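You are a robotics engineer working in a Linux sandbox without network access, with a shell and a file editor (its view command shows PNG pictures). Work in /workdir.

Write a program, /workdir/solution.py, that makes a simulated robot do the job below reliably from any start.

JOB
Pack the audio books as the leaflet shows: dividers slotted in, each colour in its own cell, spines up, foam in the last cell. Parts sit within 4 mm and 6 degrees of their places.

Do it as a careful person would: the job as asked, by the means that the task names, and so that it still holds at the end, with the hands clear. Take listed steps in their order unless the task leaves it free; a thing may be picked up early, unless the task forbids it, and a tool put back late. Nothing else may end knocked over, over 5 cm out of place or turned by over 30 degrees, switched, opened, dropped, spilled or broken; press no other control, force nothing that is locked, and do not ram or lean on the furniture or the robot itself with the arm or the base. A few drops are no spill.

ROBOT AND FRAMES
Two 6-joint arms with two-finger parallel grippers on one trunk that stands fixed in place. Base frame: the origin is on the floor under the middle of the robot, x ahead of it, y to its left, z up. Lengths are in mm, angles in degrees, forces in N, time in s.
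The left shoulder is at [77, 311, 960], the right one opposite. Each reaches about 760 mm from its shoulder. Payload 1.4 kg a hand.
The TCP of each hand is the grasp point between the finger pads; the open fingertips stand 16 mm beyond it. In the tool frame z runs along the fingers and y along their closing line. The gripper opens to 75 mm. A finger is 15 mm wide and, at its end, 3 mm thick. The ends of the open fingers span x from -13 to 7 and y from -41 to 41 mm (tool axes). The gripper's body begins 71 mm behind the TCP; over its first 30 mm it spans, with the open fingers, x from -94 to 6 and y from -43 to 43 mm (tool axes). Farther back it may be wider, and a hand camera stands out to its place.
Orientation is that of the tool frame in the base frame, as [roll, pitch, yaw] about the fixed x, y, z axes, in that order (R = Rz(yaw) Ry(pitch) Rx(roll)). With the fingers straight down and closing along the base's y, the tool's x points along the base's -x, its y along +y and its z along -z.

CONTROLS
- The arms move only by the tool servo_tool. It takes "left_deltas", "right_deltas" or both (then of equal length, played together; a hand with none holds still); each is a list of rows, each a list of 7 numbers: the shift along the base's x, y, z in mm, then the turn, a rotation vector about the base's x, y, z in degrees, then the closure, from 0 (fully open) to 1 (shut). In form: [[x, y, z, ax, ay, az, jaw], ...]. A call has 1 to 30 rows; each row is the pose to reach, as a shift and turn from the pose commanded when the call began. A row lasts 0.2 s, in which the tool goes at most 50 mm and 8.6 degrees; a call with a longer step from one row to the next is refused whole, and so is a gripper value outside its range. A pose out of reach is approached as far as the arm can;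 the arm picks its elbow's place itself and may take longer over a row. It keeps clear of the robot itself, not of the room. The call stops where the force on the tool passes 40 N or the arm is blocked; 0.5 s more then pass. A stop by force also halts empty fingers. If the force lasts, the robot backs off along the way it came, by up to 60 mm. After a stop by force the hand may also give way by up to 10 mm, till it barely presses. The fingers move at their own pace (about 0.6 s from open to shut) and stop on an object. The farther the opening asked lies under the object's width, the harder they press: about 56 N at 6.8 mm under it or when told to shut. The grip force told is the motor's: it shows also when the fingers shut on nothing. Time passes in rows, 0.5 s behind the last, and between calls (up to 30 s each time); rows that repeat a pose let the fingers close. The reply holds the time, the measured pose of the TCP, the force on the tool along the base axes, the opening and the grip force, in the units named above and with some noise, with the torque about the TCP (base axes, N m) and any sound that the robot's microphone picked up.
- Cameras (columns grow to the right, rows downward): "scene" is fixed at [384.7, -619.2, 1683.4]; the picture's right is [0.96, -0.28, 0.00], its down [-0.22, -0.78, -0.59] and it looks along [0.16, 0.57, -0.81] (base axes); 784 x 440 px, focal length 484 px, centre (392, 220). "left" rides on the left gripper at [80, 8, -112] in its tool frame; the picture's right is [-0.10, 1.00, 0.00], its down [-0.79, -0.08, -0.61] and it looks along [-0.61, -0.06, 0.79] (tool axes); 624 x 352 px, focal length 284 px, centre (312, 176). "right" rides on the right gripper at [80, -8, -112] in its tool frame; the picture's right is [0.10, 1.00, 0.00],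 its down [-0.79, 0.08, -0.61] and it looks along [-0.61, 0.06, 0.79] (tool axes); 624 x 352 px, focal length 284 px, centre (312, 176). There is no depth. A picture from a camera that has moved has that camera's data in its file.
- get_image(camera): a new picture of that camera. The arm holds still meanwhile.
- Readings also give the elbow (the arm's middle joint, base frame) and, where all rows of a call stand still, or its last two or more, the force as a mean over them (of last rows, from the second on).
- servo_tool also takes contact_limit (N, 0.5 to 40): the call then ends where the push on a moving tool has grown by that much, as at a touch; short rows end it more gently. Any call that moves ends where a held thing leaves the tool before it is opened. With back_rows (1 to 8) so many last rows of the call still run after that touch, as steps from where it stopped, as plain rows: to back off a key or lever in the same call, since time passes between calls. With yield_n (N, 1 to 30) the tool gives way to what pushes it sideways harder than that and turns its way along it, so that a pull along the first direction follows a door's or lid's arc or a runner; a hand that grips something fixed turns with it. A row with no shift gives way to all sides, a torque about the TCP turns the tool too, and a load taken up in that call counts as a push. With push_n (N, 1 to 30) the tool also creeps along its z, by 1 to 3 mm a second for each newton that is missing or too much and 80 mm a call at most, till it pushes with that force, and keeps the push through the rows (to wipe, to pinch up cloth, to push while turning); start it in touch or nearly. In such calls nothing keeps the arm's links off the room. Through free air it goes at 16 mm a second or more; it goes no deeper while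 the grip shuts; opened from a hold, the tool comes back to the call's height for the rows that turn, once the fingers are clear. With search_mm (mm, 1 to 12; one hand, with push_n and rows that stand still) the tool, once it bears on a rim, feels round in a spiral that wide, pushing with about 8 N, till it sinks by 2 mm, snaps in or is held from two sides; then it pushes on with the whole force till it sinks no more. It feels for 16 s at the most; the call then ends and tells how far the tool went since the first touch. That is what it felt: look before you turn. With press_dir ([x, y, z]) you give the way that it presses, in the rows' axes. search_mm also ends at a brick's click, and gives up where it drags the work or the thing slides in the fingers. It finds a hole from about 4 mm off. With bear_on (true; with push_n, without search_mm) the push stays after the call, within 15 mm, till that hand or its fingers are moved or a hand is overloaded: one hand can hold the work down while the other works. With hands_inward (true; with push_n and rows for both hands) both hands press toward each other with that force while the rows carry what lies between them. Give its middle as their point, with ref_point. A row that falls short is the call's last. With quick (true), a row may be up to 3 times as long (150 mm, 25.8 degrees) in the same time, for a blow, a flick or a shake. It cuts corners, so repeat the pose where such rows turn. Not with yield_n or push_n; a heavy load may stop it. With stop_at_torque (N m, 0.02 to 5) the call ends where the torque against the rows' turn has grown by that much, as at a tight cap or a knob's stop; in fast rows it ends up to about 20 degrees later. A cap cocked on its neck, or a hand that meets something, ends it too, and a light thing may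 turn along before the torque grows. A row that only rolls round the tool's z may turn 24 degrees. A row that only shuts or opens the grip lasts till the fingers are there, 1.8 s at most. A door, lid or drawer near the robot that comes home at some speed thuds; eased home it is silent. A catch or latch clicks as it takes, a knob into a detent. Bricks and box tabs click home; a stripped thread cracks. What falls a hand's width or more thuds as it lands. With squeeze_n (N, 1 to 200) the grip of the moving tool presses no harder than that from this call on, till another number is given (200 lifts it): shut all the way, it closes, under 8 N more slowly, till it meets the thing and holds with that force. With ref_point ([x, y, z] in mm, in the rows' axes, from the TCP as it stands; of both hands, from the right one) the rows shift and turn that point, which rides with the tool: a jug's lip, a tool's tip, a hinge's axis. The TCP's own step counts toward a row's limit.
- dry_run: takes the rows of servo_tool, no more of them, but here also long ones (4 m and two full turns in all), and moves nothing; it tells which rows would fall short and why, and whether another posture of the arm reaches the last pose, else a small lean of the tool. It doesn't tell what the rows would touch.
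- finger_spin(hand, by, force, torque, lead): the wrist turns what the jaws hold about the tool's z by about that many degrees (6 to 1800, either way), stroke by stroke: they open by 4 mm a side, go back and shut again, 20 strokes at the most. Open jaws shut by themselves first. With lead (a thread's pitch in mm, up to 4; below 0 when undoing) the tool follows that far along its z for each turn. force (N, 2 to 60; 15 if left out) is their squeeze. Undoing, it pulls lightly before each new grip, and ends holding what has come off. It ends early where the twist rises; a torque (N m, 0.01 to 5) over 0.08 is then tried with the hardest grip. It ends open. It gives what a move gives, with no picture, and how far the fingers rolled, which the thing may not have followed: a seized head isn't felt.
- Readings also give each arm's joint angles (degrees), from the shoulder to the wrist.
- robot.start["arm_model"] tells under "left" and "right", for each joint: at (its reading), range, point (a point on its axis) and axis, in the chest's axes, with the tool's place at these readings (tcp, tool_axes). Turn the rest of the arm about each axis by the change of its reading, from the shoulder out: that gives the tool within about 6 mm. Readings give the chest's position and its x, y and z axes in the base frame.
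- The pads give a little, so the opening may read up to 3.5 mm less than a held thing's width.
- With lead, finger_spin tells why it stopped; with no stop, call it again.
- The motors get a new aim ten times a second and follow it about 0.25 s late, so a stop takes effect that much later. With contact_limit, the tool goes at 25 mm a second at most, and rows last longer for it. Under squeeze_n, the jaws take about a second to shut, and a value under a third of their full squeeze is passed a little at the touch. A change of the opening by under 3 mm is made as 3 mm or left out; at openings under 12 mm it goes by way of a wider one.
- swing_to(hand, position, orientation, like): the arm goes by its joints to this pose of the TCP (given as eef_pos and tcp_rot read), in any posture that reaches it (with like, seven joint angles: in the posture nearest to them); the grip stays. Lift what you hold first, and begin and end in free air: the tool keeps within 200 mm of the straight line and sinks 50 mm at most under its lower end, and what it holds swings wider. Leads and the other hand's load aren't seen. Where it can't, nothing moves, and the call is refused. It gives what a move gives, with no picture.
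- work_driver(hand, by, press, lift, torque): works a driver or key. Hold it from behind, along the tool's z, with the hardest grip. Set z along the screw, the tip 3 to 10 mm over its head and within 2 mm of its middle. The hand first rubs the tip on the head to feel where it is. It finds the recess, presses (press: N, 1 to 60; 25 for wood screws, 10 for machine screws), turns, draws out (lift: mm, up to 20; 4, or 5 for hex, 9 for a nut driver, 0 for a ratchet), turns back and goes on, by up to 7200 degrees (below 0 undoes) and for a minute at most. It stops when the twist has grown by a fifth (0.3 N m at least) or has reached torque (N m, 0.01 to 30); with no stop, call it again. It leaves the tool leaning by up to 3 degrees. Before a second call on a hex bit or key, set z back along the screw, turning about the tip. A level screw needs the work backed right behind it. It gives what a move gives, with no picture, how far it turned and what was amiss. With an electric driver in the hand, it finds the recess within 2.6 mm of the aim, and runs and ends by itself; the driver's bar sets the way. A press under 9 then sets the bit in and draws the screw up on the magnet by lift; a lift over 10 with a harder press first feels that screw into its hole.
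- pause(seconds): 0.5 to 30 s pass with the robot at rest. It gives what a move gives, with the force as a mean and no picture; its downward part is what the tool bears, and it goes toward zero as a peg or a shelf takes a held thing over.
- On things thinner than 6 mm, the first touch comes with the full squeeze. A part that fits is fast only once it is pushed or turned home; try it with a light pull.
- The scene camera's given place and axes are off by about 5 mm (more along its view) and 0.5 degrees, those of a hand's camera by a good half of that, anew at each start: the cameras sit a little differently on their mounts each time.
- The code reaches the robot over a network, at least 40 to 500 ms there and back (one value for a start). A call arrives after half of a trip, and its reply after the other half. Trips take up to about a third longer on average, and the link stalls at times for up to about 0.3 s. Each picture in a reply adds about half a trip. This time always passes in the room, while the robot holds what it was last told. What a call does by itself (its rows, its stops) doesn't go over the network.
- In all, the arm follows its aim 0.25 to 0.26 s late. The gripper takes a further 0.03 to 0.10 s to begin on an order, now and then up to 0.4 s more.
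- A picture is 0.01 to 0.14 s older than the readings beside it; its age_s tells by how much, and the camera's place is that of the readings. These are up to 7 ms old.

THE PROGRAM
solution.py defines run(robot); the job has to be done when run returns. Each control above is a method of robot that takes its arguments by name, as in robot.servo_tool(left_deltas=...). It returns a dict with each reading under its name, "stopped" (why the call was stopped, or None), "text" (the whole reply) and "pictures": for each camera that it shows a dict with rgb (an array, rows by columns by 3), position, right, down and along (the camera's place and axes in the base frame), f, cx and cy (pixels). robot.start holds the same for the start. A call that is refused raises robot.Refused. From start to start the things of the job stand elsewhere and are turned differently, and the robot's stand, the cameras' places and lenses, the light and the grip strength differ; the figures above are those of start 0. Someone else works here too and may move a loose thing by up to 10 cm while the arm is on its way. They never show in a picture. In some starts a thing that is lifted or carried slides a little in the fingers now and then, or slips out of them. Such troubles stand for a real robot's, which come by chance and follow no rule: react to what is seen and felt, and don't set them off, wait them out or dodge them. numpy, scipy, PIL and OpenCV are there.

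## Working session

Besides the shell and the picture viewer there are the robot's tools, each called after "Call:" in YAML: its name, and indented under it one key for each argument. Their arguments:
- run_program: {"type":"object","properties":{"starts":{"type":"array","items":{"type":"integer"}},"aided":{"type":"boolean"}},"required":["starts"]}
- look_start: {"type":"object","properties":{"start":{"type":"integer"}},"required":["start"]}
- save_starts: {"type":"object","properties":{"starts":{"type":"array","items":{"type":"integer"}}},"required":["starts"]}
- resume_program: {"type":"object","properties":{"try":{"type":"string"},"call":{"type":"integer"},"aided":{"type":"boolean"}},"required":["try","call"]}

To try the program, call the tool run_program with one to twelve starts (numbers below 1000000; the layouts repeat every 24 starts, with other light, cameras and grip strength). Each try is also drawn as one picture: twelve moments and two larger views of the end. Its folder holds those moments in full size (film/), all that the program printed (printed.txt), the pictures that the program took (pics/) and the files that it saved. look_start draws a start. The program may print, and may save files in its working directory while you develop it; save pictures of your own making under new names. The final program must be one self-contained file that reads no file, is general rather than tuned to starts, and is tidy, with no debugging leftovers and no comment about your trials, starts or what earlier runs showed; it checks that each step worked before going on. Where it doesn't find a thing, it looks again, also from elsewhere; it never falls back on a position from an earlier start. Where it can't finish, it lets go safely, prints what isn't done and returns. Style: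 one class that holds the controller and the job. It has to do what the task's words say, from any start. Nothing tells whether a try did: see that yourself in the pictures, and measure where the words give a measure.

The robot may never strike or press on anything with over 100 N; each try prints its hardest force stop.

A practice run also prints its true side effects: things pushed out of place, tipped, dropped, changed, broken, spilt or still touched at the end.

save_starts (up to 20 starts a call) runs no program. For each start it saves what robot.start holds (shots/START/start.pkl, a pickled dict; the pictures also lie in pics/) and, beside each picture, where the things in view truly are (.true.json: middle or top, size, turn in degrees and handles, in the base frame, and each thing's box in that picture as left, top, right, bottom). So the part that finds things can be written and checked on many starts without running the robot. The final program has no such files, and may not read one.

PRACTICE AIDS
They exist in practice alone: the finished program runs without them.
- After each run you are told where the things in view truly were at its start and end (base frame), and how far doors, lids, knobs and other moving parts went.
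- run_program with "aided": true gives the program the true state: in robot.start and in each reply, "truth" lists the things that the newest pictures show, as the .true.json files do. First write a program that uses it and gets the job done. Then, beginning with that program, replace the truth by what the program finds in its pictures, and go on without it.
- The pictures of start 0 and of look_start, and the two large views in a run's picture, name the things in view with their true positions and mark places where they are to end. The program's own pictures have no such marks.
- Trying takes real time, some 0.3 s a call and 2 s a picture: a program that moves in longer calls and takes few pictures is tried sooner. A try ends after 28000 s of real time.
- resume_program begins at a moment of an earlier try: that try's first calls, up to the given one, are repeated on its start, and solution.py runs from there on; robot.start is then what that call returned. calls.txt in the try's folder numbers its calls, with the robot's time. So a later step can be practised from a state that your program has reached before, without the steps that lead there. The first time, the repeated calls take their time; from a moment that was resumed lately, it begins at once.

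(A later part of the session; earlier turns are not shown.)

```bash
cd /workdir; python3 -c "
import pickle,cv2,numpy as np,json
ims=[]
for s in range(12,24):
    d=pickle.load(open(f'shots/{s}/start.pkl','rb'))
    ims.append(d['pictures']['scene']['rgb'][...,::-1])
    print(s,d['pictures']['scene']['position'],d['pictures']['scene']['f'],d['left_eef_pos'],d['left_tcp_rot'],d['right_eef_pos'],d['right_tcp_rot'])
cv2.imwrite('v/b.png',np.vstack([np.hstack([ims[i*3+j][:,120:720] for j in range(3)]) for i in range(4)]))
for s in range(12,24):
    allt={}
    for c in ['scene','left','right']:
        for t in json.load(open(f'shots/{s}/pics/000_{c}.true.json'))['things']:
            allt[(t['name'],tuple(t['centre']))]=t
    print(s,[(t['name'][:8],t['centre'],t['yaw']) for k,t in sorted(allt.items()) if t['name']!='boxed cassette'])
d=pickle.load(open(f'shots/6/start.pkl','rb'))
im=d['pictures']['scene']['rgb'][...,::-1]
cv2.imwrite('v/a.png',cv2.resize(im[20:280,500:720],None,fx=5,fy=5,interpolation=cv2.INTER_CUBIC))
"
```

```text
12 [ -36.6  749.6 1424.1] 494.8 [303.0, 135.0, 971.7] [179.5, -0.6, 179.7] [314.6, -112.1, 972.4] [-180.0, 0.2, -179.8]
13 [ 345.  -601.  1672.1] 512.1 [347.6, 229.8, 973.4] [179.5, -0.5, 179.9] [279.1, -445.2, 974.6] [-179.4, -0.1, 179.9]
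14 [  61.9 1095.6 1554.7] 604.4 [311.5, 116.9, 973.9] [-179.5, 0.1, 179.8] [312.5, -115.4, 973.6] [179.6, 0.1, -180.0]
15 [ -31.4  648.1 1974.4] 604.4 [335.1, 212.0, 968.5] [179.7, -0.3, 179.9] [276.0, -449.1, 995.4] [-179.4, -0.1, 179.7]
16 [ 358.2  692.6 1661.5] 420.8 [251.6, 478.4, 1014.2] [179.2, -0.1, 180.0] [320.2, -91.6, 973.9] [179.6, 0.1, -179.9]
17 [ 141.1 -390.2 1693.6] 433.6 [261.8, 463.9, 971.8] [179.3, -0.3, -179.8] [294.8, -156.2, 972.8] [179.6, 0.0, 179.9]
18 [  116.8 -1362.2  1910.2] 604.4 [301.5, 141.1, 972.6] [-179.4, 0.0, 179.8] [304.7, -132.8, 1004.0] [179.5, -0.1, -179.9]
19 [ 145.6  771.2 1974. ] 560.7 [349.8, 228.9, 973.1] [-179.6, 0.0, -180.0] [274.2, -445.0, 991.4] [-179.2, -0.2, 180.0]
20 [ 302.1 -692.  1585.9] 539.0 [250.2, 477.2, 970.7] [179.5, -0.1, -180.0] [274.1, -446.4, 1025.7] [-179.4, 0.0, 179.8]
21 [ 347.1 -548.7 1732.9] 504.0 [331.8, 211.3, 973.2] [-179.6, -0.2, 179.9] [276.8, -446.6, 999.6] [-179.5, -0.1, 179.8]
22 [ 100.8 -952.6 1773.4] 604.4 [265.4, 463.8, 972.4] [179.6, 0.2, 179.9] [261.0, -462.5, 1017.4] [-179.3, 0.0, 179.9]
23 [ 293.4 -592.2 1673.6] 521.4 [306.9, 133.9, 1012.6] [179.9, 0.4, 180.0] [274.1, -444.3, 1002.6] [-179.3, -0.2, 179.9]
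12 [('cassette', [582.0, 74.0, 768.0], -94.0), ('comb div', [395.0, 442.0, 770.0], 0.0), ('cross di', [395.0, -322.0, 770.0], 0.0), ('cross di', [395.0, -282.0, 770.0], 0.0), ('cross di', [395.0, 482.0, 770.0], 0.0)]
13 [('cassette', [621.0, 90.0, 768.0], 93.0), ('comb div', [495.0, 442.0, 770.0], 0.0), ('cross di', [495.0, -322.0, 770.0], 0.0), ('cross di', [495.0, -282.0, 770.0], 0.0), ('cross di', [495.0, 482.0, 770.0], 0.0)]
14 [('cassette', [618.0, 27.0, 768.0], 28.0), ('comb div', [445.0, 392.0, 770.0], 0.0), ('cross di', [445.0, -372.0, 770.0], 0.0), ('cross di', [445.0, -332.0, 770.0], 0.0), ('cross di', [445.0, 432.0, 770.0], 0.0)]
15 [('cassette', [619.0, 55.0, 768.0], -81.0), ('comb div', [495.0, 442.0, 770.0], 0.0), ('cross di', [495.0, -322.0, 770.0], 0.0), ('cross di', [495.0, -282.0, 770.0], 0.0), ('cross di', [495.0, 482.0, 770.0], 0.0)]
16 [('cassette', [616.0, 43.0, 768.0], -87.0), ('comb div', [495.0, 442.0, 770.0], 0.0), ('cross di', [495.0, -322.0, 770.0], 0.0), ('cross di', [495.0, -282.0, 770.0], 0.0), ('cross di', [495.0, 482.0, 770.0], 0.0)]
17 [('cassette', [630.0, 28.0, 768.0], 167.0), ('comb div', [495.0, 392.0, 770.0], 0.0), ('cross di', [495.0, -372.0, 770.0], 0.0), ('cross di', [495.0, -332.0, 770.0], 0.0), ('cross di', [495.0, 432.0, 770.0], 0.0)]
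18 [('cassette', [599.0, 6.0, 768.0], -100.0), ('comb div', [445.0, 392.0, 770.0], 0.0), ('cross di', [445.0, -372.0, 770.0], 0.0), ('cross di', [445.0, -332.0, 770.0], 0.0), ('cross di', [445.0, 432.0, 770.0], 0.0)]
19 [('cassette', [598.0, 53.0, 768.0], 79.0), ('comb div', [445.0, 442.0, 770.0], 0.0), ('cross di', [445.0, -322.0, 770.0], 0.0), ('cross di', [445.0, -282.0, 770.0], 0.0), ('cross di', [445.0, 482.0, 770.0], 0.0)]
20 [('cassette', [611.0, 52.0, 768.0], -90.0), ('comb div', [495.0, 442.0, 770.0], 0.0), ('cross di', [495.0, -322.0, 770.0], 0.0), ('cross di', [495.0, -282.0, 770.0], 0.0), ('cross di', [495.0, 482.0, 770.0], 0.0)]
21 [('cassette', [608.0, 68.0, 768.0], -168.0), ('comb div', [495.0, 442.0, 770.0], 0.0), ('cross di', [495.0, -322.0, 770.0], 0.0), ('cross di', [495.0, -282.0, 770.0], 0.0), ('cross di', [495.0, 482.0, 770.0], 0.0)]
22 [('cassette', [601.0, 18.0, 768.0], -109.0), ('comb div', [495.0, 392.0, 770.0], 0.0), ('cross di', [495.0, -372.0, 770.0], 0.0), ('cross di', [495.0, -332.0, 770.0], 0.0), ('cross di', [495.0, 432.0, 770.0], 0.0)]
23 [('cassette', [671.0, 73.0, 768.0], -77.0), ('comb div', [495.0, 442.0, 770.0], 0.0), ('cross di', [495.0, -322.0, 770.0], 0.0), ('cross di', [495.0, -282.0, 770.0], 0.0), ('cross di', [495.0, 482.0, 770.0], 0.0)]
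```

View /workdir/v/b.png

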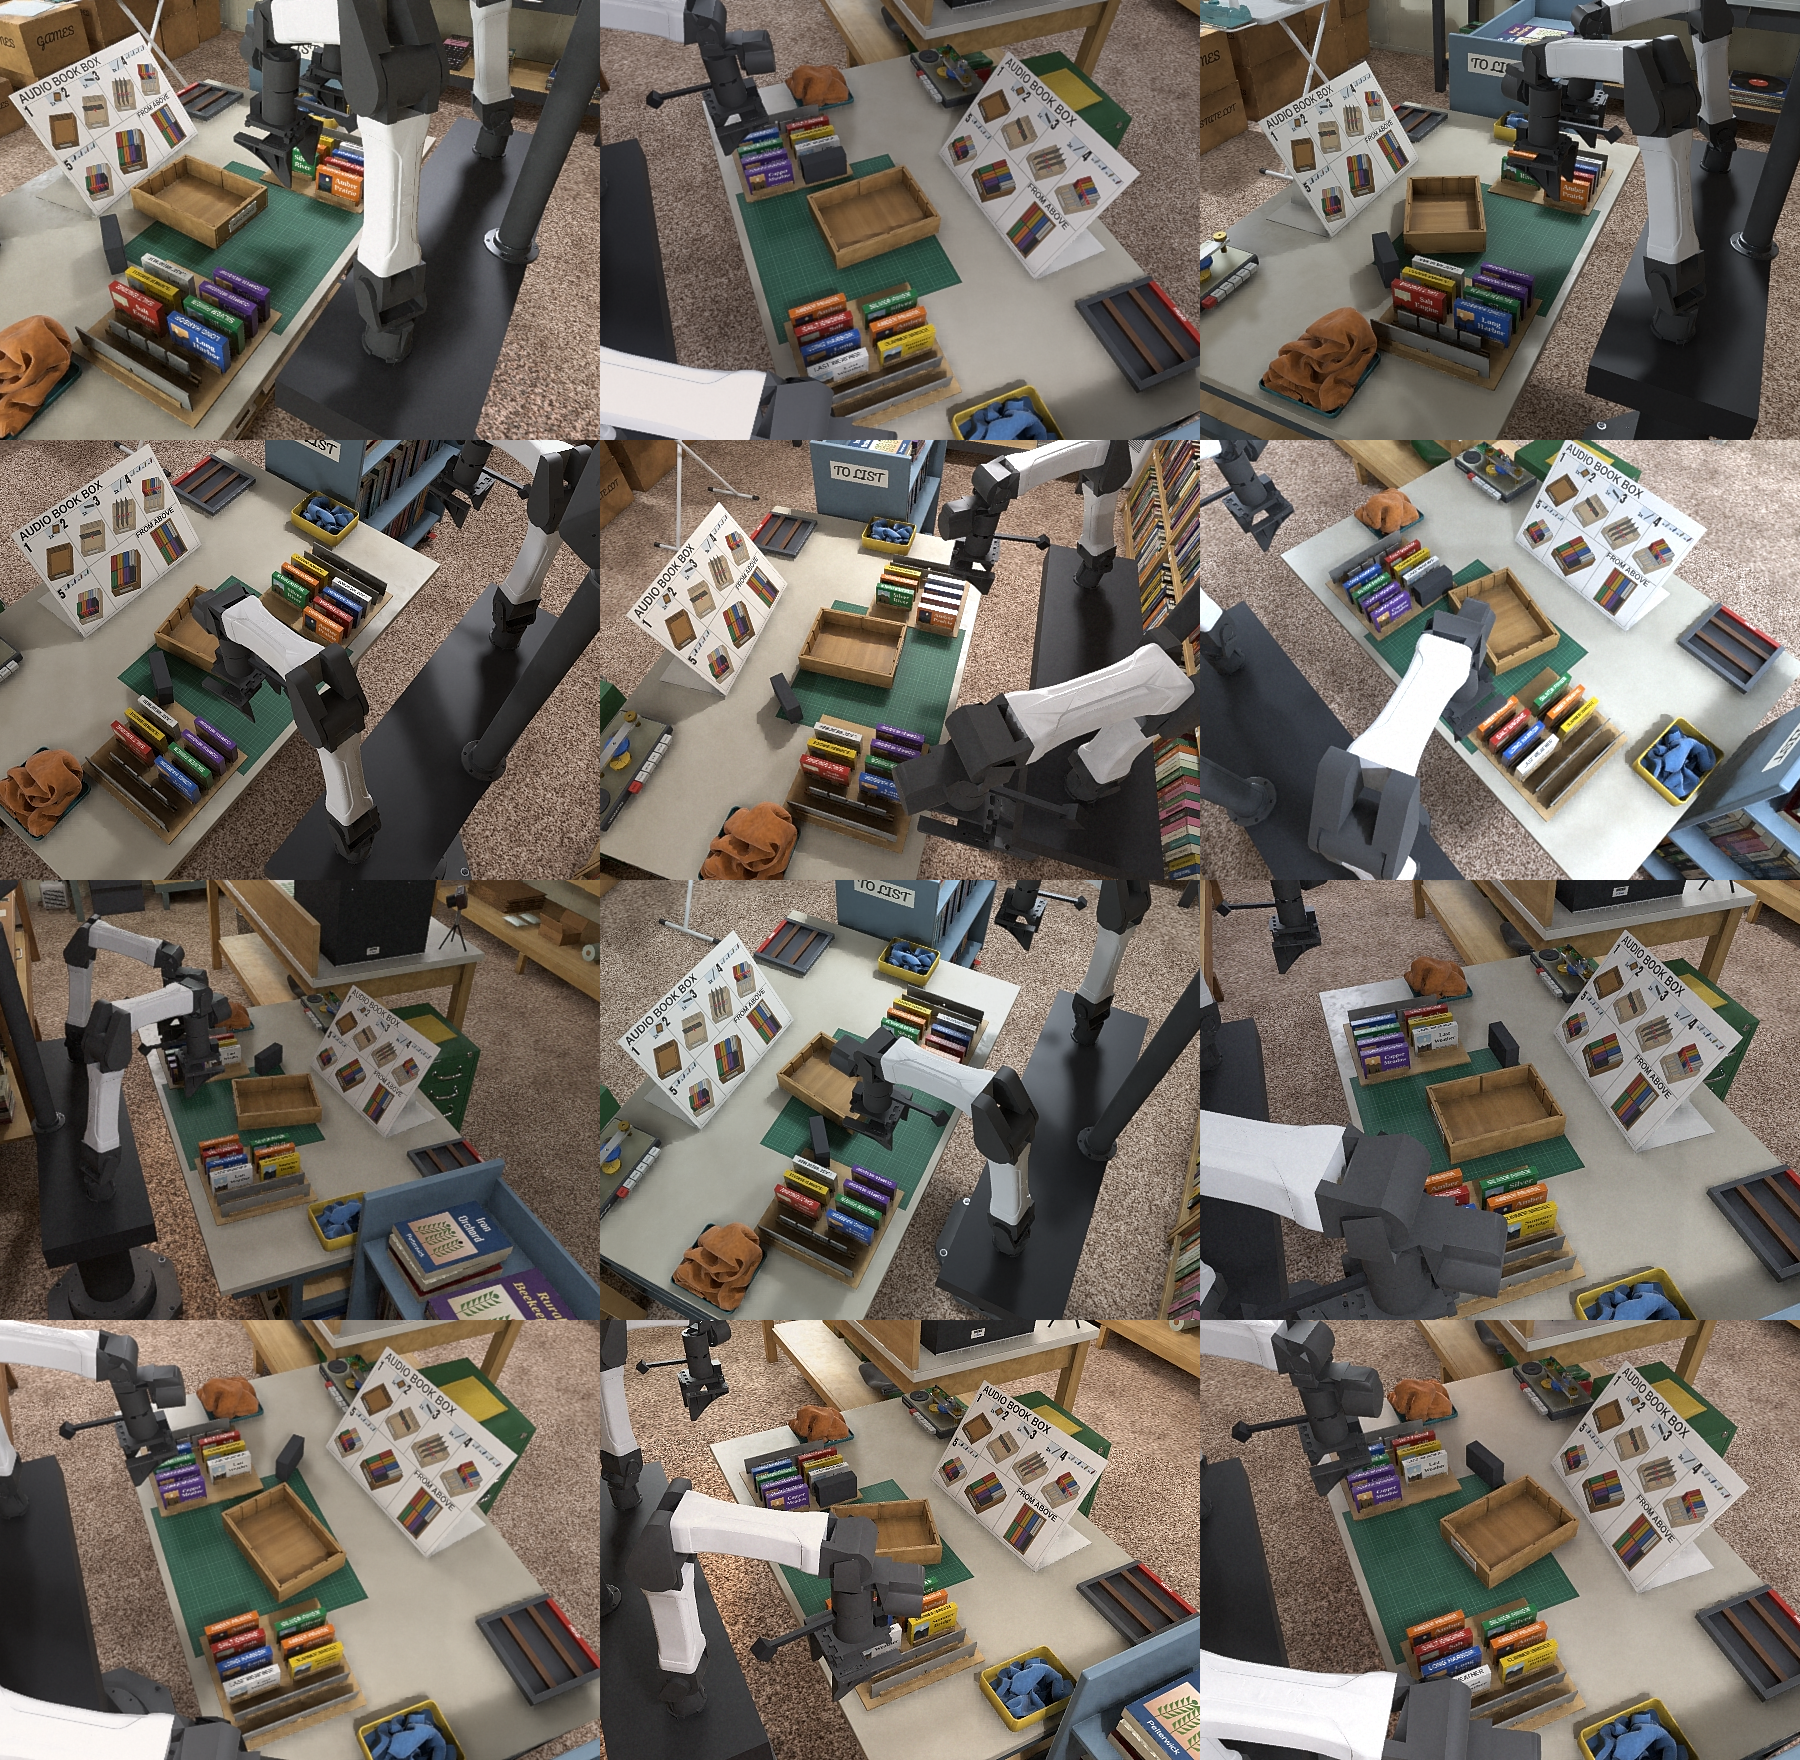

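View /workdir/v/a.png

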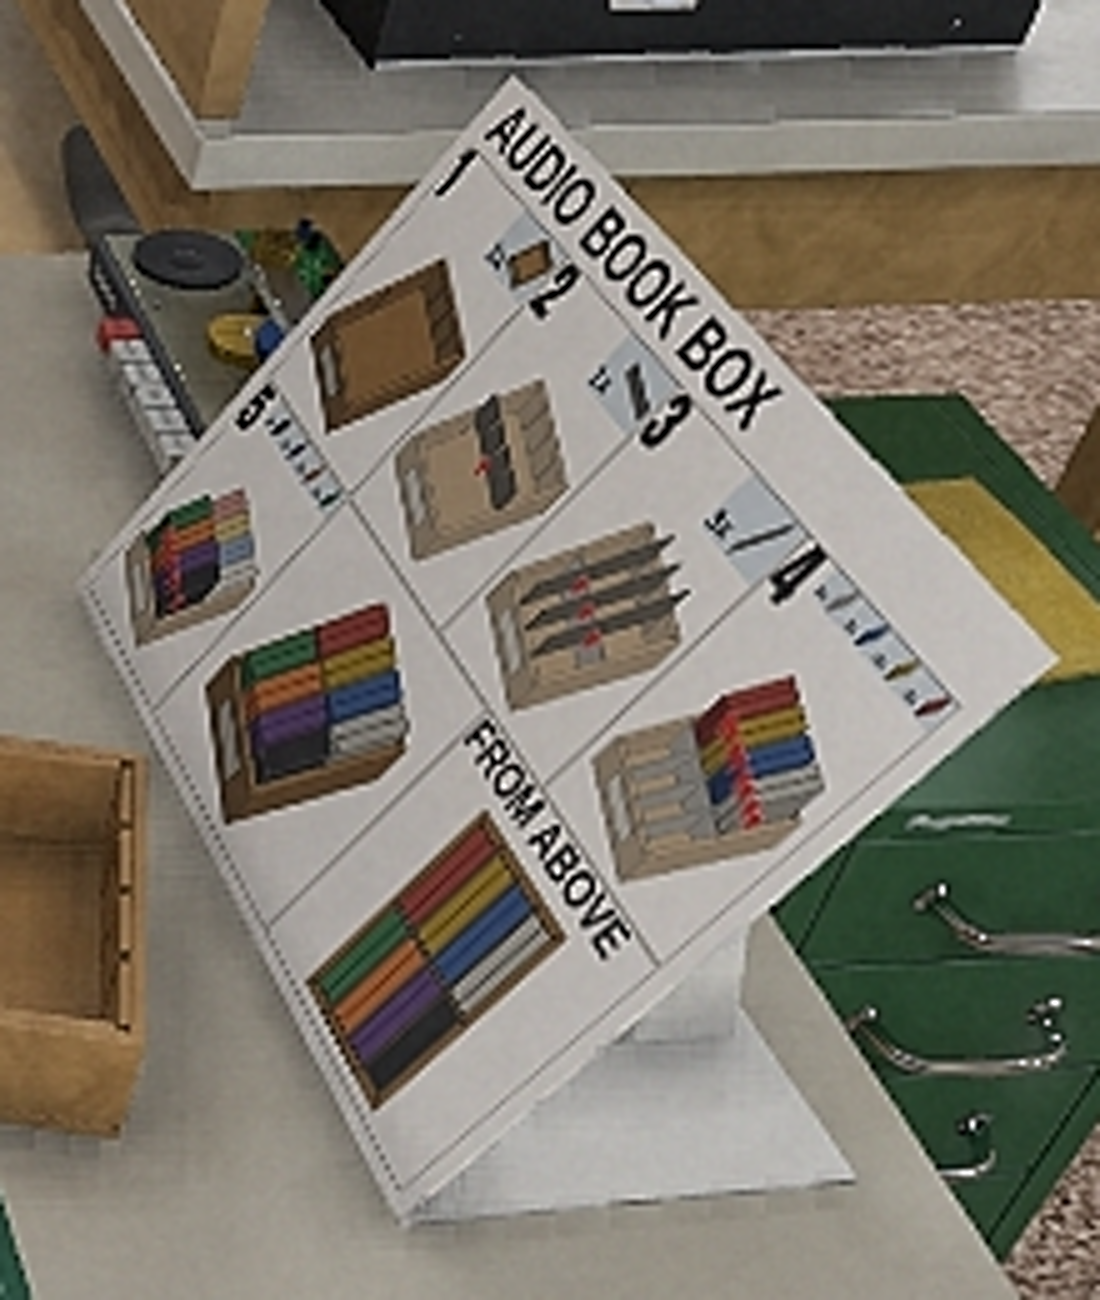

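```bash
cd /workdir; cat > kin.py <<'EOF'
import numpy as np, pickle
from scipy.spatial.transform import Rotation as Rot
from scipy.optimize import least_squares
def rotv(v): return Rot.from_rotvec(v).as_matrix()
class Arm:
    def __init__(s,start,side):
        m=start['arm_model'][side]
        C=np.array(start['chest axes']).T; c=np.array(start['chest position'])
        s.idx=[0,1,3,4,5,6]
        s.q0=np.array(m['at'])[s.idx]; s.rng=np.array(m['range'])[s.idx]
        s.pt=np.array(m['point'])[s.idx]@C.T+c
        ax=np.array(m['axis'])[s.idx]@C.T; s.ax=ax/np.linalg.norm(ax,axis=1)[:,None]
        s.p0=C@np.array(m['tcp'])+c; s.R0=C@np.array(m['tool_axes']).T
    def fk(s,q,full=False):
        R=np.eye(3);t=np.zeros(3);P=[];A=[]
        for i in range(6):
            P.append(R@s.pt[i]+t);A.append(R@s.ax[i])
            r=rotv(s.ax[i]*np.radians(q[i]-s.q0[i]))
            t=t+R@(s.pt[i]-r@s.pt[i]);R=R@r
        if full: return R@s.p0+t,R@s.R0,np.array(P),np.array(A)
        return R@s.p0+t,R@s.R0
    def ik(s,p,R,q=None,margin=0):
        q=s.q0.copy() if q is None else q.copy()
        lo=s.rng[:,0]+margin;hi=s.rng[:,1]-margin
        for it in range(60):
            pp,RR,P,A=s.fk(q,True)
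            e=np.r_[p-pp,200*Rot.from_matrix(R@RR.T).as_rotvec()]
            if np.linalg.norm(e)<0.05: break
            J=np.vstack([np.cross(A,pp-P).T,200*A.T])
            dq=np.degrees(np.linalg.solve(J.T@J+25*np.eye(6),J.T@e))
            dq*=min(1,20/np.abs(dq).max())
            q=np.clip(q+dq,lo,hi)
        return q,np.linalg.norm(e)
def toolR(az,tilt):
    R0=np.array([[-1,0,0],[0,1,0],[0,0,-1.]])
    return rotv([0,0,np.radians(az)])@rotv([0,-np.radians(tilt),0])@R0
EOF
python3 -c "
from kin import *
np.set_printoptions(precision=1,suppress=True,linewidth=200)
d=pickle.load(open('shots/0/start.pkl','rb'))
for side in ['left','right']:
    a=Arm(d,side)
    p,R,P,A=a.fk(np.array([0,0,90,90,90,0.]),True);print(p,R,P,A,sep='\n')
a=Arm(d,'left')
for z in [810,890]:
  for tilt in [0,10,20,30,40]:
    print('z',z,'tilt',tilt)
    for y in [300,200,100,50,0,-50,-100]:
        best=None;q=None
        for x in range(300,800,10):
            q2,e=a.ik(np.array([x,y,z]),toolR(0,tilt),q)
            if e<0.5: best=(x,q2);q=q2
        print('   ',y,best)
"
```

```text
[ 281.3  299.8 1043.8]
[[-1.  0. -0.]
 [ 0.  1.  0.]
 [ 0.  0. -1.]]
[[  60.2  299.9  919.3]
 [  80.2  299.8  960.2]
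 [  80.2  299.9 1224.1]
 [ 325.2  299.7 1284.1]
 [ 364.8  299.8 1210.2]
 [ 325.2  299.8 1174.8]]
[[ 0.  0. -1.]
 [ 0.  1.  0.]
 [ 0.  1.  0.]
 [ 0.  1.  0.]
 [ 1. -0. -0.]
 [ 0. -0.  1.]]
[ 281.  -300.2 1043.9]
[[-1.  0. -0.]
 [ 0.  1. -0.]
 [ 0. -0. -1.]]
[[  60.  -300.1  919.3]
 [  80.  -300.1  960.2]
 [  80.  -300.1 1224.2]
 [ 325.  -300.3 1284.2]
 [ 364.5 -300.3 1210.2]
 [ 325.  -300.3 1174.9]]
[[ 0.  0.  1.]
 [ 0.  1.  0.]
 [ 0.  1. -0.]
 [ 0.  1. -0.]
 [-1.  0.  0.]
 [-0. -0. -1.]]
z 810 tilt 0
    300 (540, array([-0. , 72.4, 28.9, 78.6, 90. , -0. ]))
    200 (530, array([11. , 72.1, 29.6, 78.3, 90. , 11. ]))
    100 (500, array([22.4, 72.2, 29.5, 78.3, 90. , 22.4]))
    50 (480, array([28.3, 75.6, 22.6, 81.8, 90. , 28.3]))
    0 (450, array([34.6, 76.4, 21. , 82.6, 90. , 34.7]))
    -50 (410, array([41.6, 75.5, 22.9, 81.6, 90. , 41.6]))
    -100 (360, array([49.3, 76.4, 21. , 82.6, 90. , 49.3]))
z 810 tilt 10
    300 (580, array([-0. , 70.7, 31.5, 67.8, 90. , -0. ]))
    200 (570, array([10.8, 70.5, 32. , 67.7, 91.9, 10.6]))
    100 (540, array([22. , 70.6, 31.7, 68.4, 93.7, 21.7]))
    50 (520, array([27.8, 73.4, 26. , 71.7, 94.6, 27.4]))
    0 (490, array([34. , 74.1, 24.6, 73. , 95.6, 33.6]))
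    -50 (450, array([40.9, 73.7, 25.5, 73.3, 96.5, 40.4]))
    -100 (400, array([48.4, 74.6, 23.6, 75.1, 97.5, 48. ]))
z 810 tilt 20
    300 (630, array([-0. , 79.9, 13.8, 66.2, 90. , -0. ]))
    200 (620, array([10.4, 79.9, 13.8, 66.6, 93.5,  9.8]))
    100 (590, array([21.2, 78. , 17.5, 65.7, 97.1, 20.1]))
    50 (560, array([27.3, 71.2, 31.1, 59.8, 99. , 25.9]))
    0 (530, array([ 33.4,  71.7,  30. ,  61.4, 100.9,  31.8]))
    -50 (490, array([ 40.2,  71.4,  30.4,  62.6, 102.7,  38.4]))
    -100 (440, array([ 47.7,  72.2,  28.9,  65.2, 104.6,  45.9]))
z 810 tilt 30
    300 (670, array([-0. , 75.7, 24.7, 49.6, 90. , -0. ]))
    200 (660, array([10.2, 75.1, 26. , 49.4, 95.1,  8.9]))
    100 (630, array([ 20.8,  74.4,  27.1,  50.1, 100.2,  18.3]))
    50 (610, array([ 26.3,  78.1,  19.5,  55. , 102.8,  23.2]))
    0 (580, array([ 32.3,  78. ,  19.6,  56.4, 105.5,  28.7]))
    -50 (540, array([ 38.8,  75.9,  23.5,  56.4, 108.3,  34.9]))
    -100 (490, array([ 46.1,  75.7,  23.6,  58.8, 111.1,  42. ]))
z 810 tilt 40
    300 (710, array([-0. , 76.5, 27.1, 36.4, 90. , -0. ]))
    200 (700, array([10. , 75.8, 28.5, 36.1, 96.4,  7.7]))
    100 (670, array([ 20.4,  74.7,  30.4,  36.7, 103. ,  15.9]))
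    50 (650, array([ 25.8,  76.8,  26.1,  40.1, 106.2,  20.3]))
    0 (620, array([ 31.6,  76.1,  27.1,  41.2, 109.7,  25.3]))
    -50 (580, array([ 38.1,  74.4,  30.2,  41.9, 113.4,  31. ]))
    -100 (540, array([ 44.5,  82.4,  13.8,  52.9, 116.8,  37. ]))
z 890 tilt 0
    300 (510, array([-0. , 57.7, 39.5, 82.8, 90. , -0. ]))
    200 (500, array([11.6, 57.8, 39.3, 82.9, 90. , 11.7]))
    100 (470, array([23.8, 58.8, 37.5, 83.8, 90. , 23.8]))
    50 (450, array([29.9, 61.6, 31.9, 86.4, 90. , 29.9]))
    0 (410, array([37.3, 58.3, 38.3, 83.4, 90. , 37.3]))
    -50 (370, array([44.7, 59.7, 35.6, 84.7, 90. , 44.7]))
    -100 (320, array([52.8, 62.8, 29.7, 87.5, 90. , 52.8]))
z 890 tilt 10
    300 (560, array([-0. , 62.8, 28.7, 78.5, 90. , -0. ]))
    200 (550, array([11.2, 62.8, 28.7, 78.7, 91.9, 11. ]))
    100 (520, array([22.8, 64.1, 26.2, 80.5, 93.9, 22.5]))
    50 (490, array([29.3, 60.7, 32.7, 77.8, 94.9, 29. ]))
    0 (460, array([35.9, 62.5, 29.2, 80.1, 95.8, 35.5]))
    -50 (420, array([43.1, 64.2, 25.8, 82.6, 96.8, 42.6]))
    -100 (360, array([51.8, 62.3, 29.6, 81.9, 97.8, 51.4]))
z 890 tilt 20
    300 (600, array([-0. , 60.6, 33.8, 65.6, 90. , -0. ]))
    200 (590, array([11. , 60.6, 33.7, 66. , 93.7, 10.3]))
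    100 (560, array([22.4, 61.6, 31.8, 68. , 97.5, 21.2]))
    50 (540, array([28.3, 65.3, 24.4, 72.5, 99.3, 26.8]))
    0 (510, array([ 34.6,  68.5,  17.8,  77. , 101.2,  33. ]))
    -50 (460, array([ 42.3,  61.9,  30.9,  72.1, 103.3,  40.6]))
    -100 (410, array([ 50.1,  65.5,  23.7,  77.7, 105.2,  48.3]))
z 890 tilt 30
    300 (650, array([-0. , 65.8, 26.2, 58. , 90. , -0. ]))
    200 (640, array([10.6, 65.6, 26.6, 58.3, 95.3,  9.2]))
    100 (610, array([ 21.6,  66.2,  25.2,  60.4, 100.6,  18.9]))
    50 (580, array([ 27.7,  62.2,  32.8,  58. , 103.5,  24.5]))
    0 (550, array([ 34. ,  63.4,  30.2,  60.8, 106.2,  30.3]))
    -50 (510, array([ 40.8,  64.3,  28.2,  63.9, 109.1,  36.8]))
    -100 (460, array([ 48.4,  67.7,  21.3,  70.1, 112. ,  44.3]))
z 890 tilt 40
    300 (690, array([-0. , 64.6, 32.7, 42.8, 90. , -0. ]))
    200 (680, array([10.3, 64.3, 33.2, 43. , 96.6,  8. ]))
    100 (650, array([ 21.1,  64.2,  33. ,  44.8, 103.4,  16.5]))
    50 (630, array([ 26.7,  66.7,  27.9,  48.6, 106.8,  21.1]))
    0 (600, array([ 32.7,  67.3,  26.4,  51.1, 110.3,  26.2]))
    -50 (560, array([ 39.3,  67.1,  26.5,  53.5, 114.1,  32.1]))
    -100 (510, array([ 46.7,  68.6,  23.1,  58.5, 117.9,  39.1]))
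```

```bash
cd /workdir; cat > solution.py <<'EOF'
import numpy as np, pickle
from scipy.spatial.transform import Rotation as Rot
def rotv(v): return Rot.from_rotvec(v).as_matrix()
def toolR(az,tilt):
    R0=np.array([[-1,0,0],[0,1,0],[0,0,-1.]])
    return rotv([0,0,np.radians(az)])@rotv([0,-np.radians(tilt),0])@R0
def run(robot):
    log=[]
    st={'r':robot.start}
    def pose(side):
        r=st['r']; return np.array(r[side+'_eef_pos']),Rot.from_euler('xyz',r[side+'_tcp_rot'],degrees=True).as_matrix()
    cmd={s:pose(s) for s in ['left','right']}
    def go(side,p,R,jaw=0,**kw):
        p0,R0=cmd[side]; d=np.array(p)-p0; w=np.degrees(Rot.from_matrix(R@R0.T).as_rotvec())
        n=int(max(np.linalg.norm(d)/35,np.linalg.norm(w)/7))+1
        rows=[[*(d*(i+1)/n),*(w*(i+1)/n),jaw] for i in range(n)]
        r=robot.servo_tool(**{side+'_deltas':rows},**kw); st['r']=r; cmd[side]=(np.array(p,float),R)
        print('GO',side,p,np.round(Rot.from_matrix(R).as_euler('xyz',degrees=True),1),list(r.keys()) if len(log)==0 else '',list(r.get('pictures',{})));print(r['text'])
    def pic(cam):
        r=robot.get_image(camera=cam); print('PIC',len(log),cam,r['text'] if len(log)==0 else '')
        log.append((cam,r,st['r']))
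    go('left',[400,250,950],toolR(-30,10))
    go('right',[400,-120,950],toolR(60,20))
    pic('left');pic('right');pic('scene')
    go('right',[330,-60,1000],toolR(90,40)); pic('right')
    go('left',[400,250,950],toolR(-30,10),jaw=1); pic('left');pic('right')
    go('left',[400,200,950],toolR(0,0),jaw=0); pic('right')
    go('right',[350,-250,950],toolR(0,10)); pic('right')
    go('left',[540,100,900],toolR(-10,15)); pic('left')
    go('left',[560,90,850],toolR(-4,15)); pic('left');pic('scene')
    go('left',[600,100,960],toolR(-15,40)); pic('left')
    go('left',[450,100,860],toolR(-4,15)); pic('left')
    go('left',[480,200,900],toolR(-70,5)); pic('left')
    go('left',[400,300,920],toolR(60,0)); pic('left')
    go('left',[400,440,900],toolR(0,0)); pic('left')
    go('left',[400,500,900],toolR(0,0)); 
    go('left',[400,540,850],toolR(-80,0)); pic('left')
    go('right',[400,-360,860],toolR(80,0)); pic('right');pic('scene')
    pickle.dump(log,open('log.pkl','wb'))
EOF
```

```text
(no output)
```

Call:
run_program:
  starts: [12]
  aided: true

```text
start 12: the program ran to its end; ended at 41 s after 35 calls; force stops 0; side effects: none; picture: runs/004_start12/film.png
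truly, at the start (base frame, mm): cassette box middle [582.0, 74.0, 768.0], turned -94.0 degrees; comb divider middle [395.0, 442.0, 770.0], turned 0.0 degrees; cross divider middle [395.0, 482.0, 770.0], turned 0.0 degrees; cross divider middle [395.0, -282.0, 770.0], turned 0.0 degrees; cross divider middle [395.0, -322.0, 770.0], turned 0.0 degrees; boxed cassette middle [329.0, -155.0, 781.0], turned -90.0 degrees; boxed cassette middle [461.0, 395.0, 781.0], turned -90.0 degrees; boxed cassette middle [461.0, -235.0, 781.0], turned -90.0 degrees; boxed cassette middle [461.0, 355.0, 781.0], turned -90.0 degrees; boxed cassette middle [329.0, -195.0, 781.0], turned -90.0 degrees; boxed cassette middle [329.0, 395.0, 781.0], turned -90.0 degrees; boxed cassette middle [329.0, -235.0, 781.0], turned -90.0 degrees; boxed cassette middle [461.0, 315.0, 781.0], turned -90.0 degrees; boxed cassette middle [329.0, 355.0, 781.0], turned -90.0 degrees; boxed cassette middle [461.0, -155.0, 781.0], turned -90.0 degrees; boxed cassette middle [329.0, -115.0, 781.0], turned -90.0 degrees
truly, at the end (base frame, mm): cassette box middle [582.0, 74.0, 768.0], turned -94.0 degrees; comb divider middle [395.0, 442.0, 770.0], turned 0.0 degrees; cross divider middle [395.0, 482.0, 770.0], turned 0.0 degrees; cross divider middle [395.0, -282.0, 770.0], turned 0.0 degrees; cross divider middle [395.0, -322.0, 770.0], turned 0.0 degrees; boxed cassette middle [329.0, -155.0, 781.0], turned -90.0 degrees; boxed cassette middle [461.0, 395.0, 781.0], turned -90.0 degrees; boxed cassette middle [461.0, -235.0, 781.0], turned -90.0 degrees; boxed cassette middle [461.0, 355.0, 781.0], turned -90.0 degrees; boxed cassette middle [329.0, -195.0, 781.0], turned -90.0 degrees; boxed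 cassette middle [329.0, 395.0, 781.0], turned -90.0 degrees; boxed cassette middle [329.0, -235.0, 781.0], turned -90.0 degrees; boxed cassette middle [461.0, 315.0, 781.0], turned -90.0 degrees; boxed cassette middle [329.0, 355.0, 781.0], turned -90.0 degrees; boxed cassette middle [461.0, -155.0, 781.0], turned -90.0 degrees; boxed cassette middle [329.0, -115.0, 781.0], turned -90.0 degrees
.0, 0.0, 0.0], [0.0, 1.0, 0.0], [0.0, 0.0, 1.0]]
PIC 15 left 
GO left [400, 500, 900] [180.   0. 180.]  []
clock: 34.4
left_eef_pos: [393.5, 501.0, 910.8]
left_tcp_rot: [179.7, 0.4, 179.4]
left_wrist_force: [-3.6, -1.7, 0.2]
left_moment: [0.01, -0.05, 0.04]
left_gripper_width: 75.0
left_finger_force: 0.1
left_joint angles: [-28.0, 35.8, 0.0, 73.2, 70.6, 90.1, -28.5]
left_elbow: [214.0, 382.0, 1174.1]
right_eef_pos: [349.6, -248.6, 948.3]
right_tcp_rot: [179.6, 10.2, -179.4]
right_wrist_force: [-1.2, -0.2, -0.3]
right_moment: [0.0, -0.03, 0.03]
right_gripper_width: 75.0
right_finger_force: 0.0
right_joint angles: [9.4, 5.3, 0.0, 105.3, 59.3, 91.2, 8.7]
right_elbow: [104.2, -292.8, 1222.8]
left joints allow a turn about the tool's z of: [90.0, -150.0]
chest position: [-0.0, -0.1, 960.1]
chest axes: [[1.0, 0.0, 0.0], [0.0, 1.0, 0.0], [0.0, 0.0, 1.0]]
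GO left [400, 540, 850] [180.   0. 100.]  []
clock: 37.6
left_eef_pos: [393.8, 541.5, 853.6]
left_tcp_rot: [-179.3, 0.4, 99.2]
left_wrist_force: [3.4, 1.2, -0.4]
left_moment: [-0.03, 0.06, 0.01]
left_gripper_width: 75.0
left_finger_force: 0.1
left_joint angles: [-30.2, 32.4, 0.0, 92.0, 56.4, 89.9, -111.1]
left_elbow: [199.0, 381.1, 1183.0]
right_eef_pos: [349.8, -248.7, 948.4]
right_tcp_rot: [179.6, 10.2, -179.4]
right_wrist_force: [-0.7, 1.2, -0.4]
right_moment: [0.0, 0.0, 0.05]
right_gripper_width: 75.0
right_finger_force: 0.1
right_joint angles: [9.4, 5.4, 0.0, 105.3, 59.3, 91.2, 8.7]
right_elbow: [104.2, -292.8, 1222.8]
left joints allow a turn about the tool's z of: [0.0, -240.0]
chest position: [-0.0, -0.1, 960.1]
chest axes: [[1.0, 0.0, 0.0], [0.0, 1.0, 0.0], [0.0, 0.0, 1.0]]
PIC 16 left 
GO right [400, -360, 860] [-180.    0. -100.]  []
clock: 40.9
left_eef_pos: [393.6, 541.5, 853.5]
left_tcp_rot: [-179.3, 0.4, 99.2]
left_wrist_force: [2.3, 0.4, -0.1]
left_moment: [-0.02, 0.0, 0.05]
left_gripper_width: 75.0
left_finger_force: 0.0
left_joint angles: [-30.2, 32.4, 0.0, 92.0, 56.4, 89.9, -111.0]
left_elbow: [199.0, 381.1, 1183.0]
right_eef_pos: [401.9, -357.0, 864.1]
right_tcp_rot: [-179.6, 0.5, -100.2]
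right_wrist_force: [0.9, 0.2, 0.5]
right_moment: [0.02, 0.05, -0.02]
right_gripper_width: 75.0
right_finger_force: 0.1
right_joint angles: [-2.4, 21.5, 0.0, 105.9, 52.2, 89.5, -82.2]
right_elbow: [177.0, -305.0, 1206.0]
right joints allow a turn about the tool's z of: [210.0, -30.0]
chest position: [-0.0, -0.1, 960.1]
chest axes: [[1.0, 0.0, 0.0], [0.0, 1.0, 0.0], [0.0, 0.0, 1.0]]
PIC 17 right 
PIC 18 scene
```

```bash
cd /workdir; ls runs/004_start12 runs/004_start12/*/; head -c 3500 runs/004_start12/printed.txt; cat runs/004_start12/calls.txt | head -20
```

```text
runs/004_start12:
calls.txt
film
film.png
log.pkl
pics
printed.txt
solution.py

runs/004_start12/film/:
00_0s.png
01_5s.png
02_11s.png
03_11s.png
04_17s.png
05_18s.png
06_25s.png
07_30s.png
08_38s.png
09_38s.png
10_41s.png
11_41s.png

runs/004_start12/pics/:
000_left.json
000_left.png
000_right.json
000_right.png
000_scene.json
000_scene.png
003_left.json
003_left.png
004_right.json
004_right.png
005_scene.json
005_scene.png
007_right.json
007_right.png
009_left.json
009_left.png
010_right.json
010_right.png
013_right.json
013_right.png
015_right.json
015_right.png
018_left.json
018_left.png
020_left.json
020_left.png
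021_scene.json
021_scene.png
023_left.json
023_left.png
025_left.json
025_left.png
028_left.json
028_left.png
030_left.json
030_left.png
033_left.json
033_left.png
037_left.json
037_left.png
039_right.json
039_right.png
040_scene.json
040_scene.png
GO left [400, 250, 950] [-180.   10.  150.] ['stopped', 'text', 'clock', 'left_eef_pos', 'left_tcp_rot', 'left_wrist_force', 'left_moment', 'left_gripper_width', 'left_finger_force', 'left_joint angles', 'left_elbow', 'right_eef_pos', 'right_tcp_rot', 'right_wrist_force', 'right_moment', 'right_gripper_width', 'right_finger_force', 'right_joint angles', 'right_elbow', "left joints allow a turn about the tool's z of", 'chest position', 'chest axes', 'truth', 'pictures'] []
clock: 1.7
left_eef_pos: [396.8, 252.1, 952.8]
left_tcp_rot: [179.6, 9.7, 150.3]
left_wrist_force: [-1.6, -0.2, 0.4]
left_moment: [0.04, 0.06, 0.04]
left_gripper_width: 75.0
left_finger_force: 0.1
left_joint angles: [9.2, 15.5, 0.0, 92.3, 63.0, 87.0, -20.3]
left_elbow: [149.1, 286.1, 1214.2]
right_eef_pos: [314.8, -112.1, 972.4]
right_tcp_rot: [-180.0, 0.2, -179.8]
right_wrist_force: [0.3, -0.3, 0.7]
right_moment: [0.0, -0.05, 0.0]
right_gripper_width: 75.0
right_finger_force: 0.0
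right_joint angles: [32.3, 17.6, 0.0, 85.8, 76.3, 90.1, 32.1]
right_elbow: [145.1, -247.1, 1212.1]
left joints allow a turn about the tool's z of: [100.0, -140.0]
chest position: [-0.0, -0.1, 960.1]
chest axes: [[1.0, 0.0, 0.0], [0.0, 1.0, 0.0], [0.0, 0.0, 1.0]]
GO right [400, -120, 950] [-180.   20. -120.] ['stopped', 'text', 'clock', 'left_eef_pos', 'left_tcp_rot', 'left_wrist_force', 'left_moment', 'left_gripper_width', 'left_finger_force', 'left_joint angles', 'left_elbow', 'right_eef_pos', 'right_tcp_rot', 'right_wrist_force', 'right_moment', 'right_gripper_width', 'right_finger_force', 'right_joint angles', 'right_elbow', "right joints allow a turn about the tool's z of", 'chest position', 'chest axes', 'truth', 'pictures'] []
clock: 4.1
left_eef_pos: [396.9, 252.2, 952.8]
left_tcp_rot: [179.6, 9.7, 150.3]
left_wrist_force: [-1.0, 0.1, -0.3]
left_moment: [0.02, -0.01, 0.03]
left_gripper_width: 75.0
left_finger_force: 0.0
left_joint angles: [9.2, 15.5, 0.0, 92.2, 63.0, 87.0, -20.3]
left_elbow: [149.1, 286.1, 1214.2]
right_eef_pos: [398.8, -119.9, 950.1]
right_tcp_rot: [-179.9, 19.6, -120.4]
right_wrist_force: [1.0, 1.4, 1.5]
right_moment: [-0.02, 0.04, -0.05]
right_gripper_width: 75.0
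right_finger_force: 0.0
right_joint angles: [26.9, 17.4, 0.0, 90.9, 55.1, 79.6, -31.2]
right_elbow: [148.2, -255.2, 1212.1]
right joints allow a turn about the tool's z of: [160.0, -80.0]
chest position: [-0.0, -0.1, 960.1]
chest axes: [[1.0, 0.0, 0.0], [0.0, 1.0, 0.0], [0.0, 0.0, 1.0]]
PIC 0 left taken
PIC 1 right 
PIC 2 scene 
GO right [330, -60, 1000] [180.  40. -90.]  []
clock: 6.9
left_eef_pos: [397.0, 252.2, 952.8]
left_tcp_rot: [179.6, 9.7, 150.3]
left_wrist_force: [-0.4, -0.4, 0.1]
left_moment: [0.01, 0.07, 0.01]
left_gripper_width: 75.0
left_finger_force: 0.1
left_joint angles: [9.2, 15.5, 0.0, 92.2, 63.0, 87.0, -20.3]
left_elbow: [149.1, 286.1, 1214.2]
right_eef_pos: [332.1, -60.4, 998.7]
right_tcp_rot: [179.6, 39.5, -91.0]
right_wrist_force: [2.3, 2.4, 1.6]
right_moment: [-0.09, -0.01, -0.02]
right_gripper_width: 75.0
right_finger_force: 0.1
right_joint angles: [31.6, 3.9, 0.0, 100.0, 52.5, 57.3, -50.5]
right_elbow: [91.9, -280.1, 1223.1]
right joints allow a turn about the tool's z of: [180.0, -60.0]
chest position: [-0.0, -0.1, 960.1]
chest axes: [[1.0, 0.0, 0.0], [0.0, 1.0, 0.0], [0.0, 0.0, 1.0]]
PIC 3 right 
GO left [400, 250, 950] [-180.   10.  150.]  []
clock: 8.5
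left_eef_pos: [398.5, 251.5, 952.3]
left_tcp_rot: [179.8, 9.8, 150.2]
left_wrist_force: [-1.6, 0.2, -0.8]
left_mean force: [-2.61 1.7 s servo_tool
2 4.1 s servo_tool
3 4.5 s get_image
4 4.8 s get_image
5 5.0 s get_image
6 6.9 s servo_tool
7 7.2 s get_image
8 8.5 s servo_tool
9 8.7 s get_image
10 9.0 s get_image
11 10.8 s servo_tool
12 10.9 s get_image
13 14.5 s servo_tool
14 14.7 s get_image
15 16.6 s servo_tool
16 16.8 s get_image
17 18.1 s servo_tool
18 18.2 s get_image
19 18.5 s get_image
20 20.1 s servo_tool
```

View /workdir/runs/004_start12/film.png

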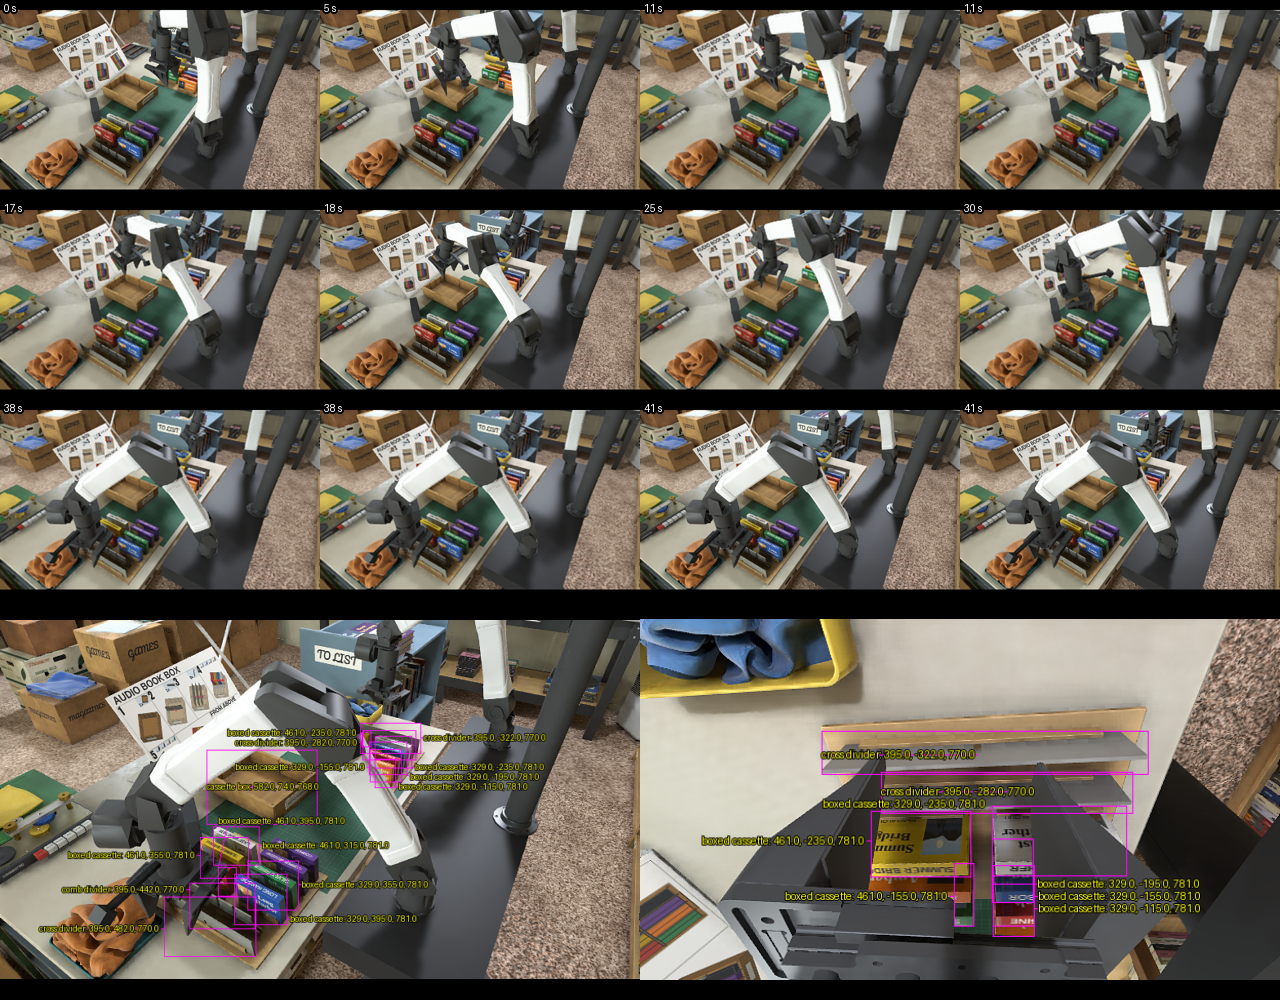

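```bash
cd /workdir; cat > mont.py <<'EOF'
import sys,cv2,numpy as np
def mont(files,out,cols=2,sc=1.5):
    ims=[]
    for f in files:
        im=cv2.imread(f) if isinstance(f,str) else f
        im=cv2.resize(im,(int(624*sc),int(352*sc)),interpolation=cv2.INTER_CUBIC)
        if isinstance(f,str): cv2.putText(im,f.split('/')[-1],(4,14),0,0.5,(0,255,255),1)
        ims.append(im)
    while len(ims)%cols: ims.append(np.zeros_like(ims[0]))
    cv2.imwrite(out,np.vstack([np.hstack(ims[i:i+cols]) for i in range(0,len(ims),cols)]))
if __name__=='__main__':
    mont(sys.argv[4:],sys.argv[1],int(sys.argv[2]),float(sys.argv[3]))
EOF
P=runs/004_start12/pics; python3 mont.py v/a.png 2 1.5 $P/{003_left,007_right,009_left,010_right,013_right,015_right}.png;  python3 mont.py v/b.png 2 1.5 $P/{018_left,020_left,023_left,025_left,028_left,030_left,033_left,037_left}.png
```

```text
(no output)
```

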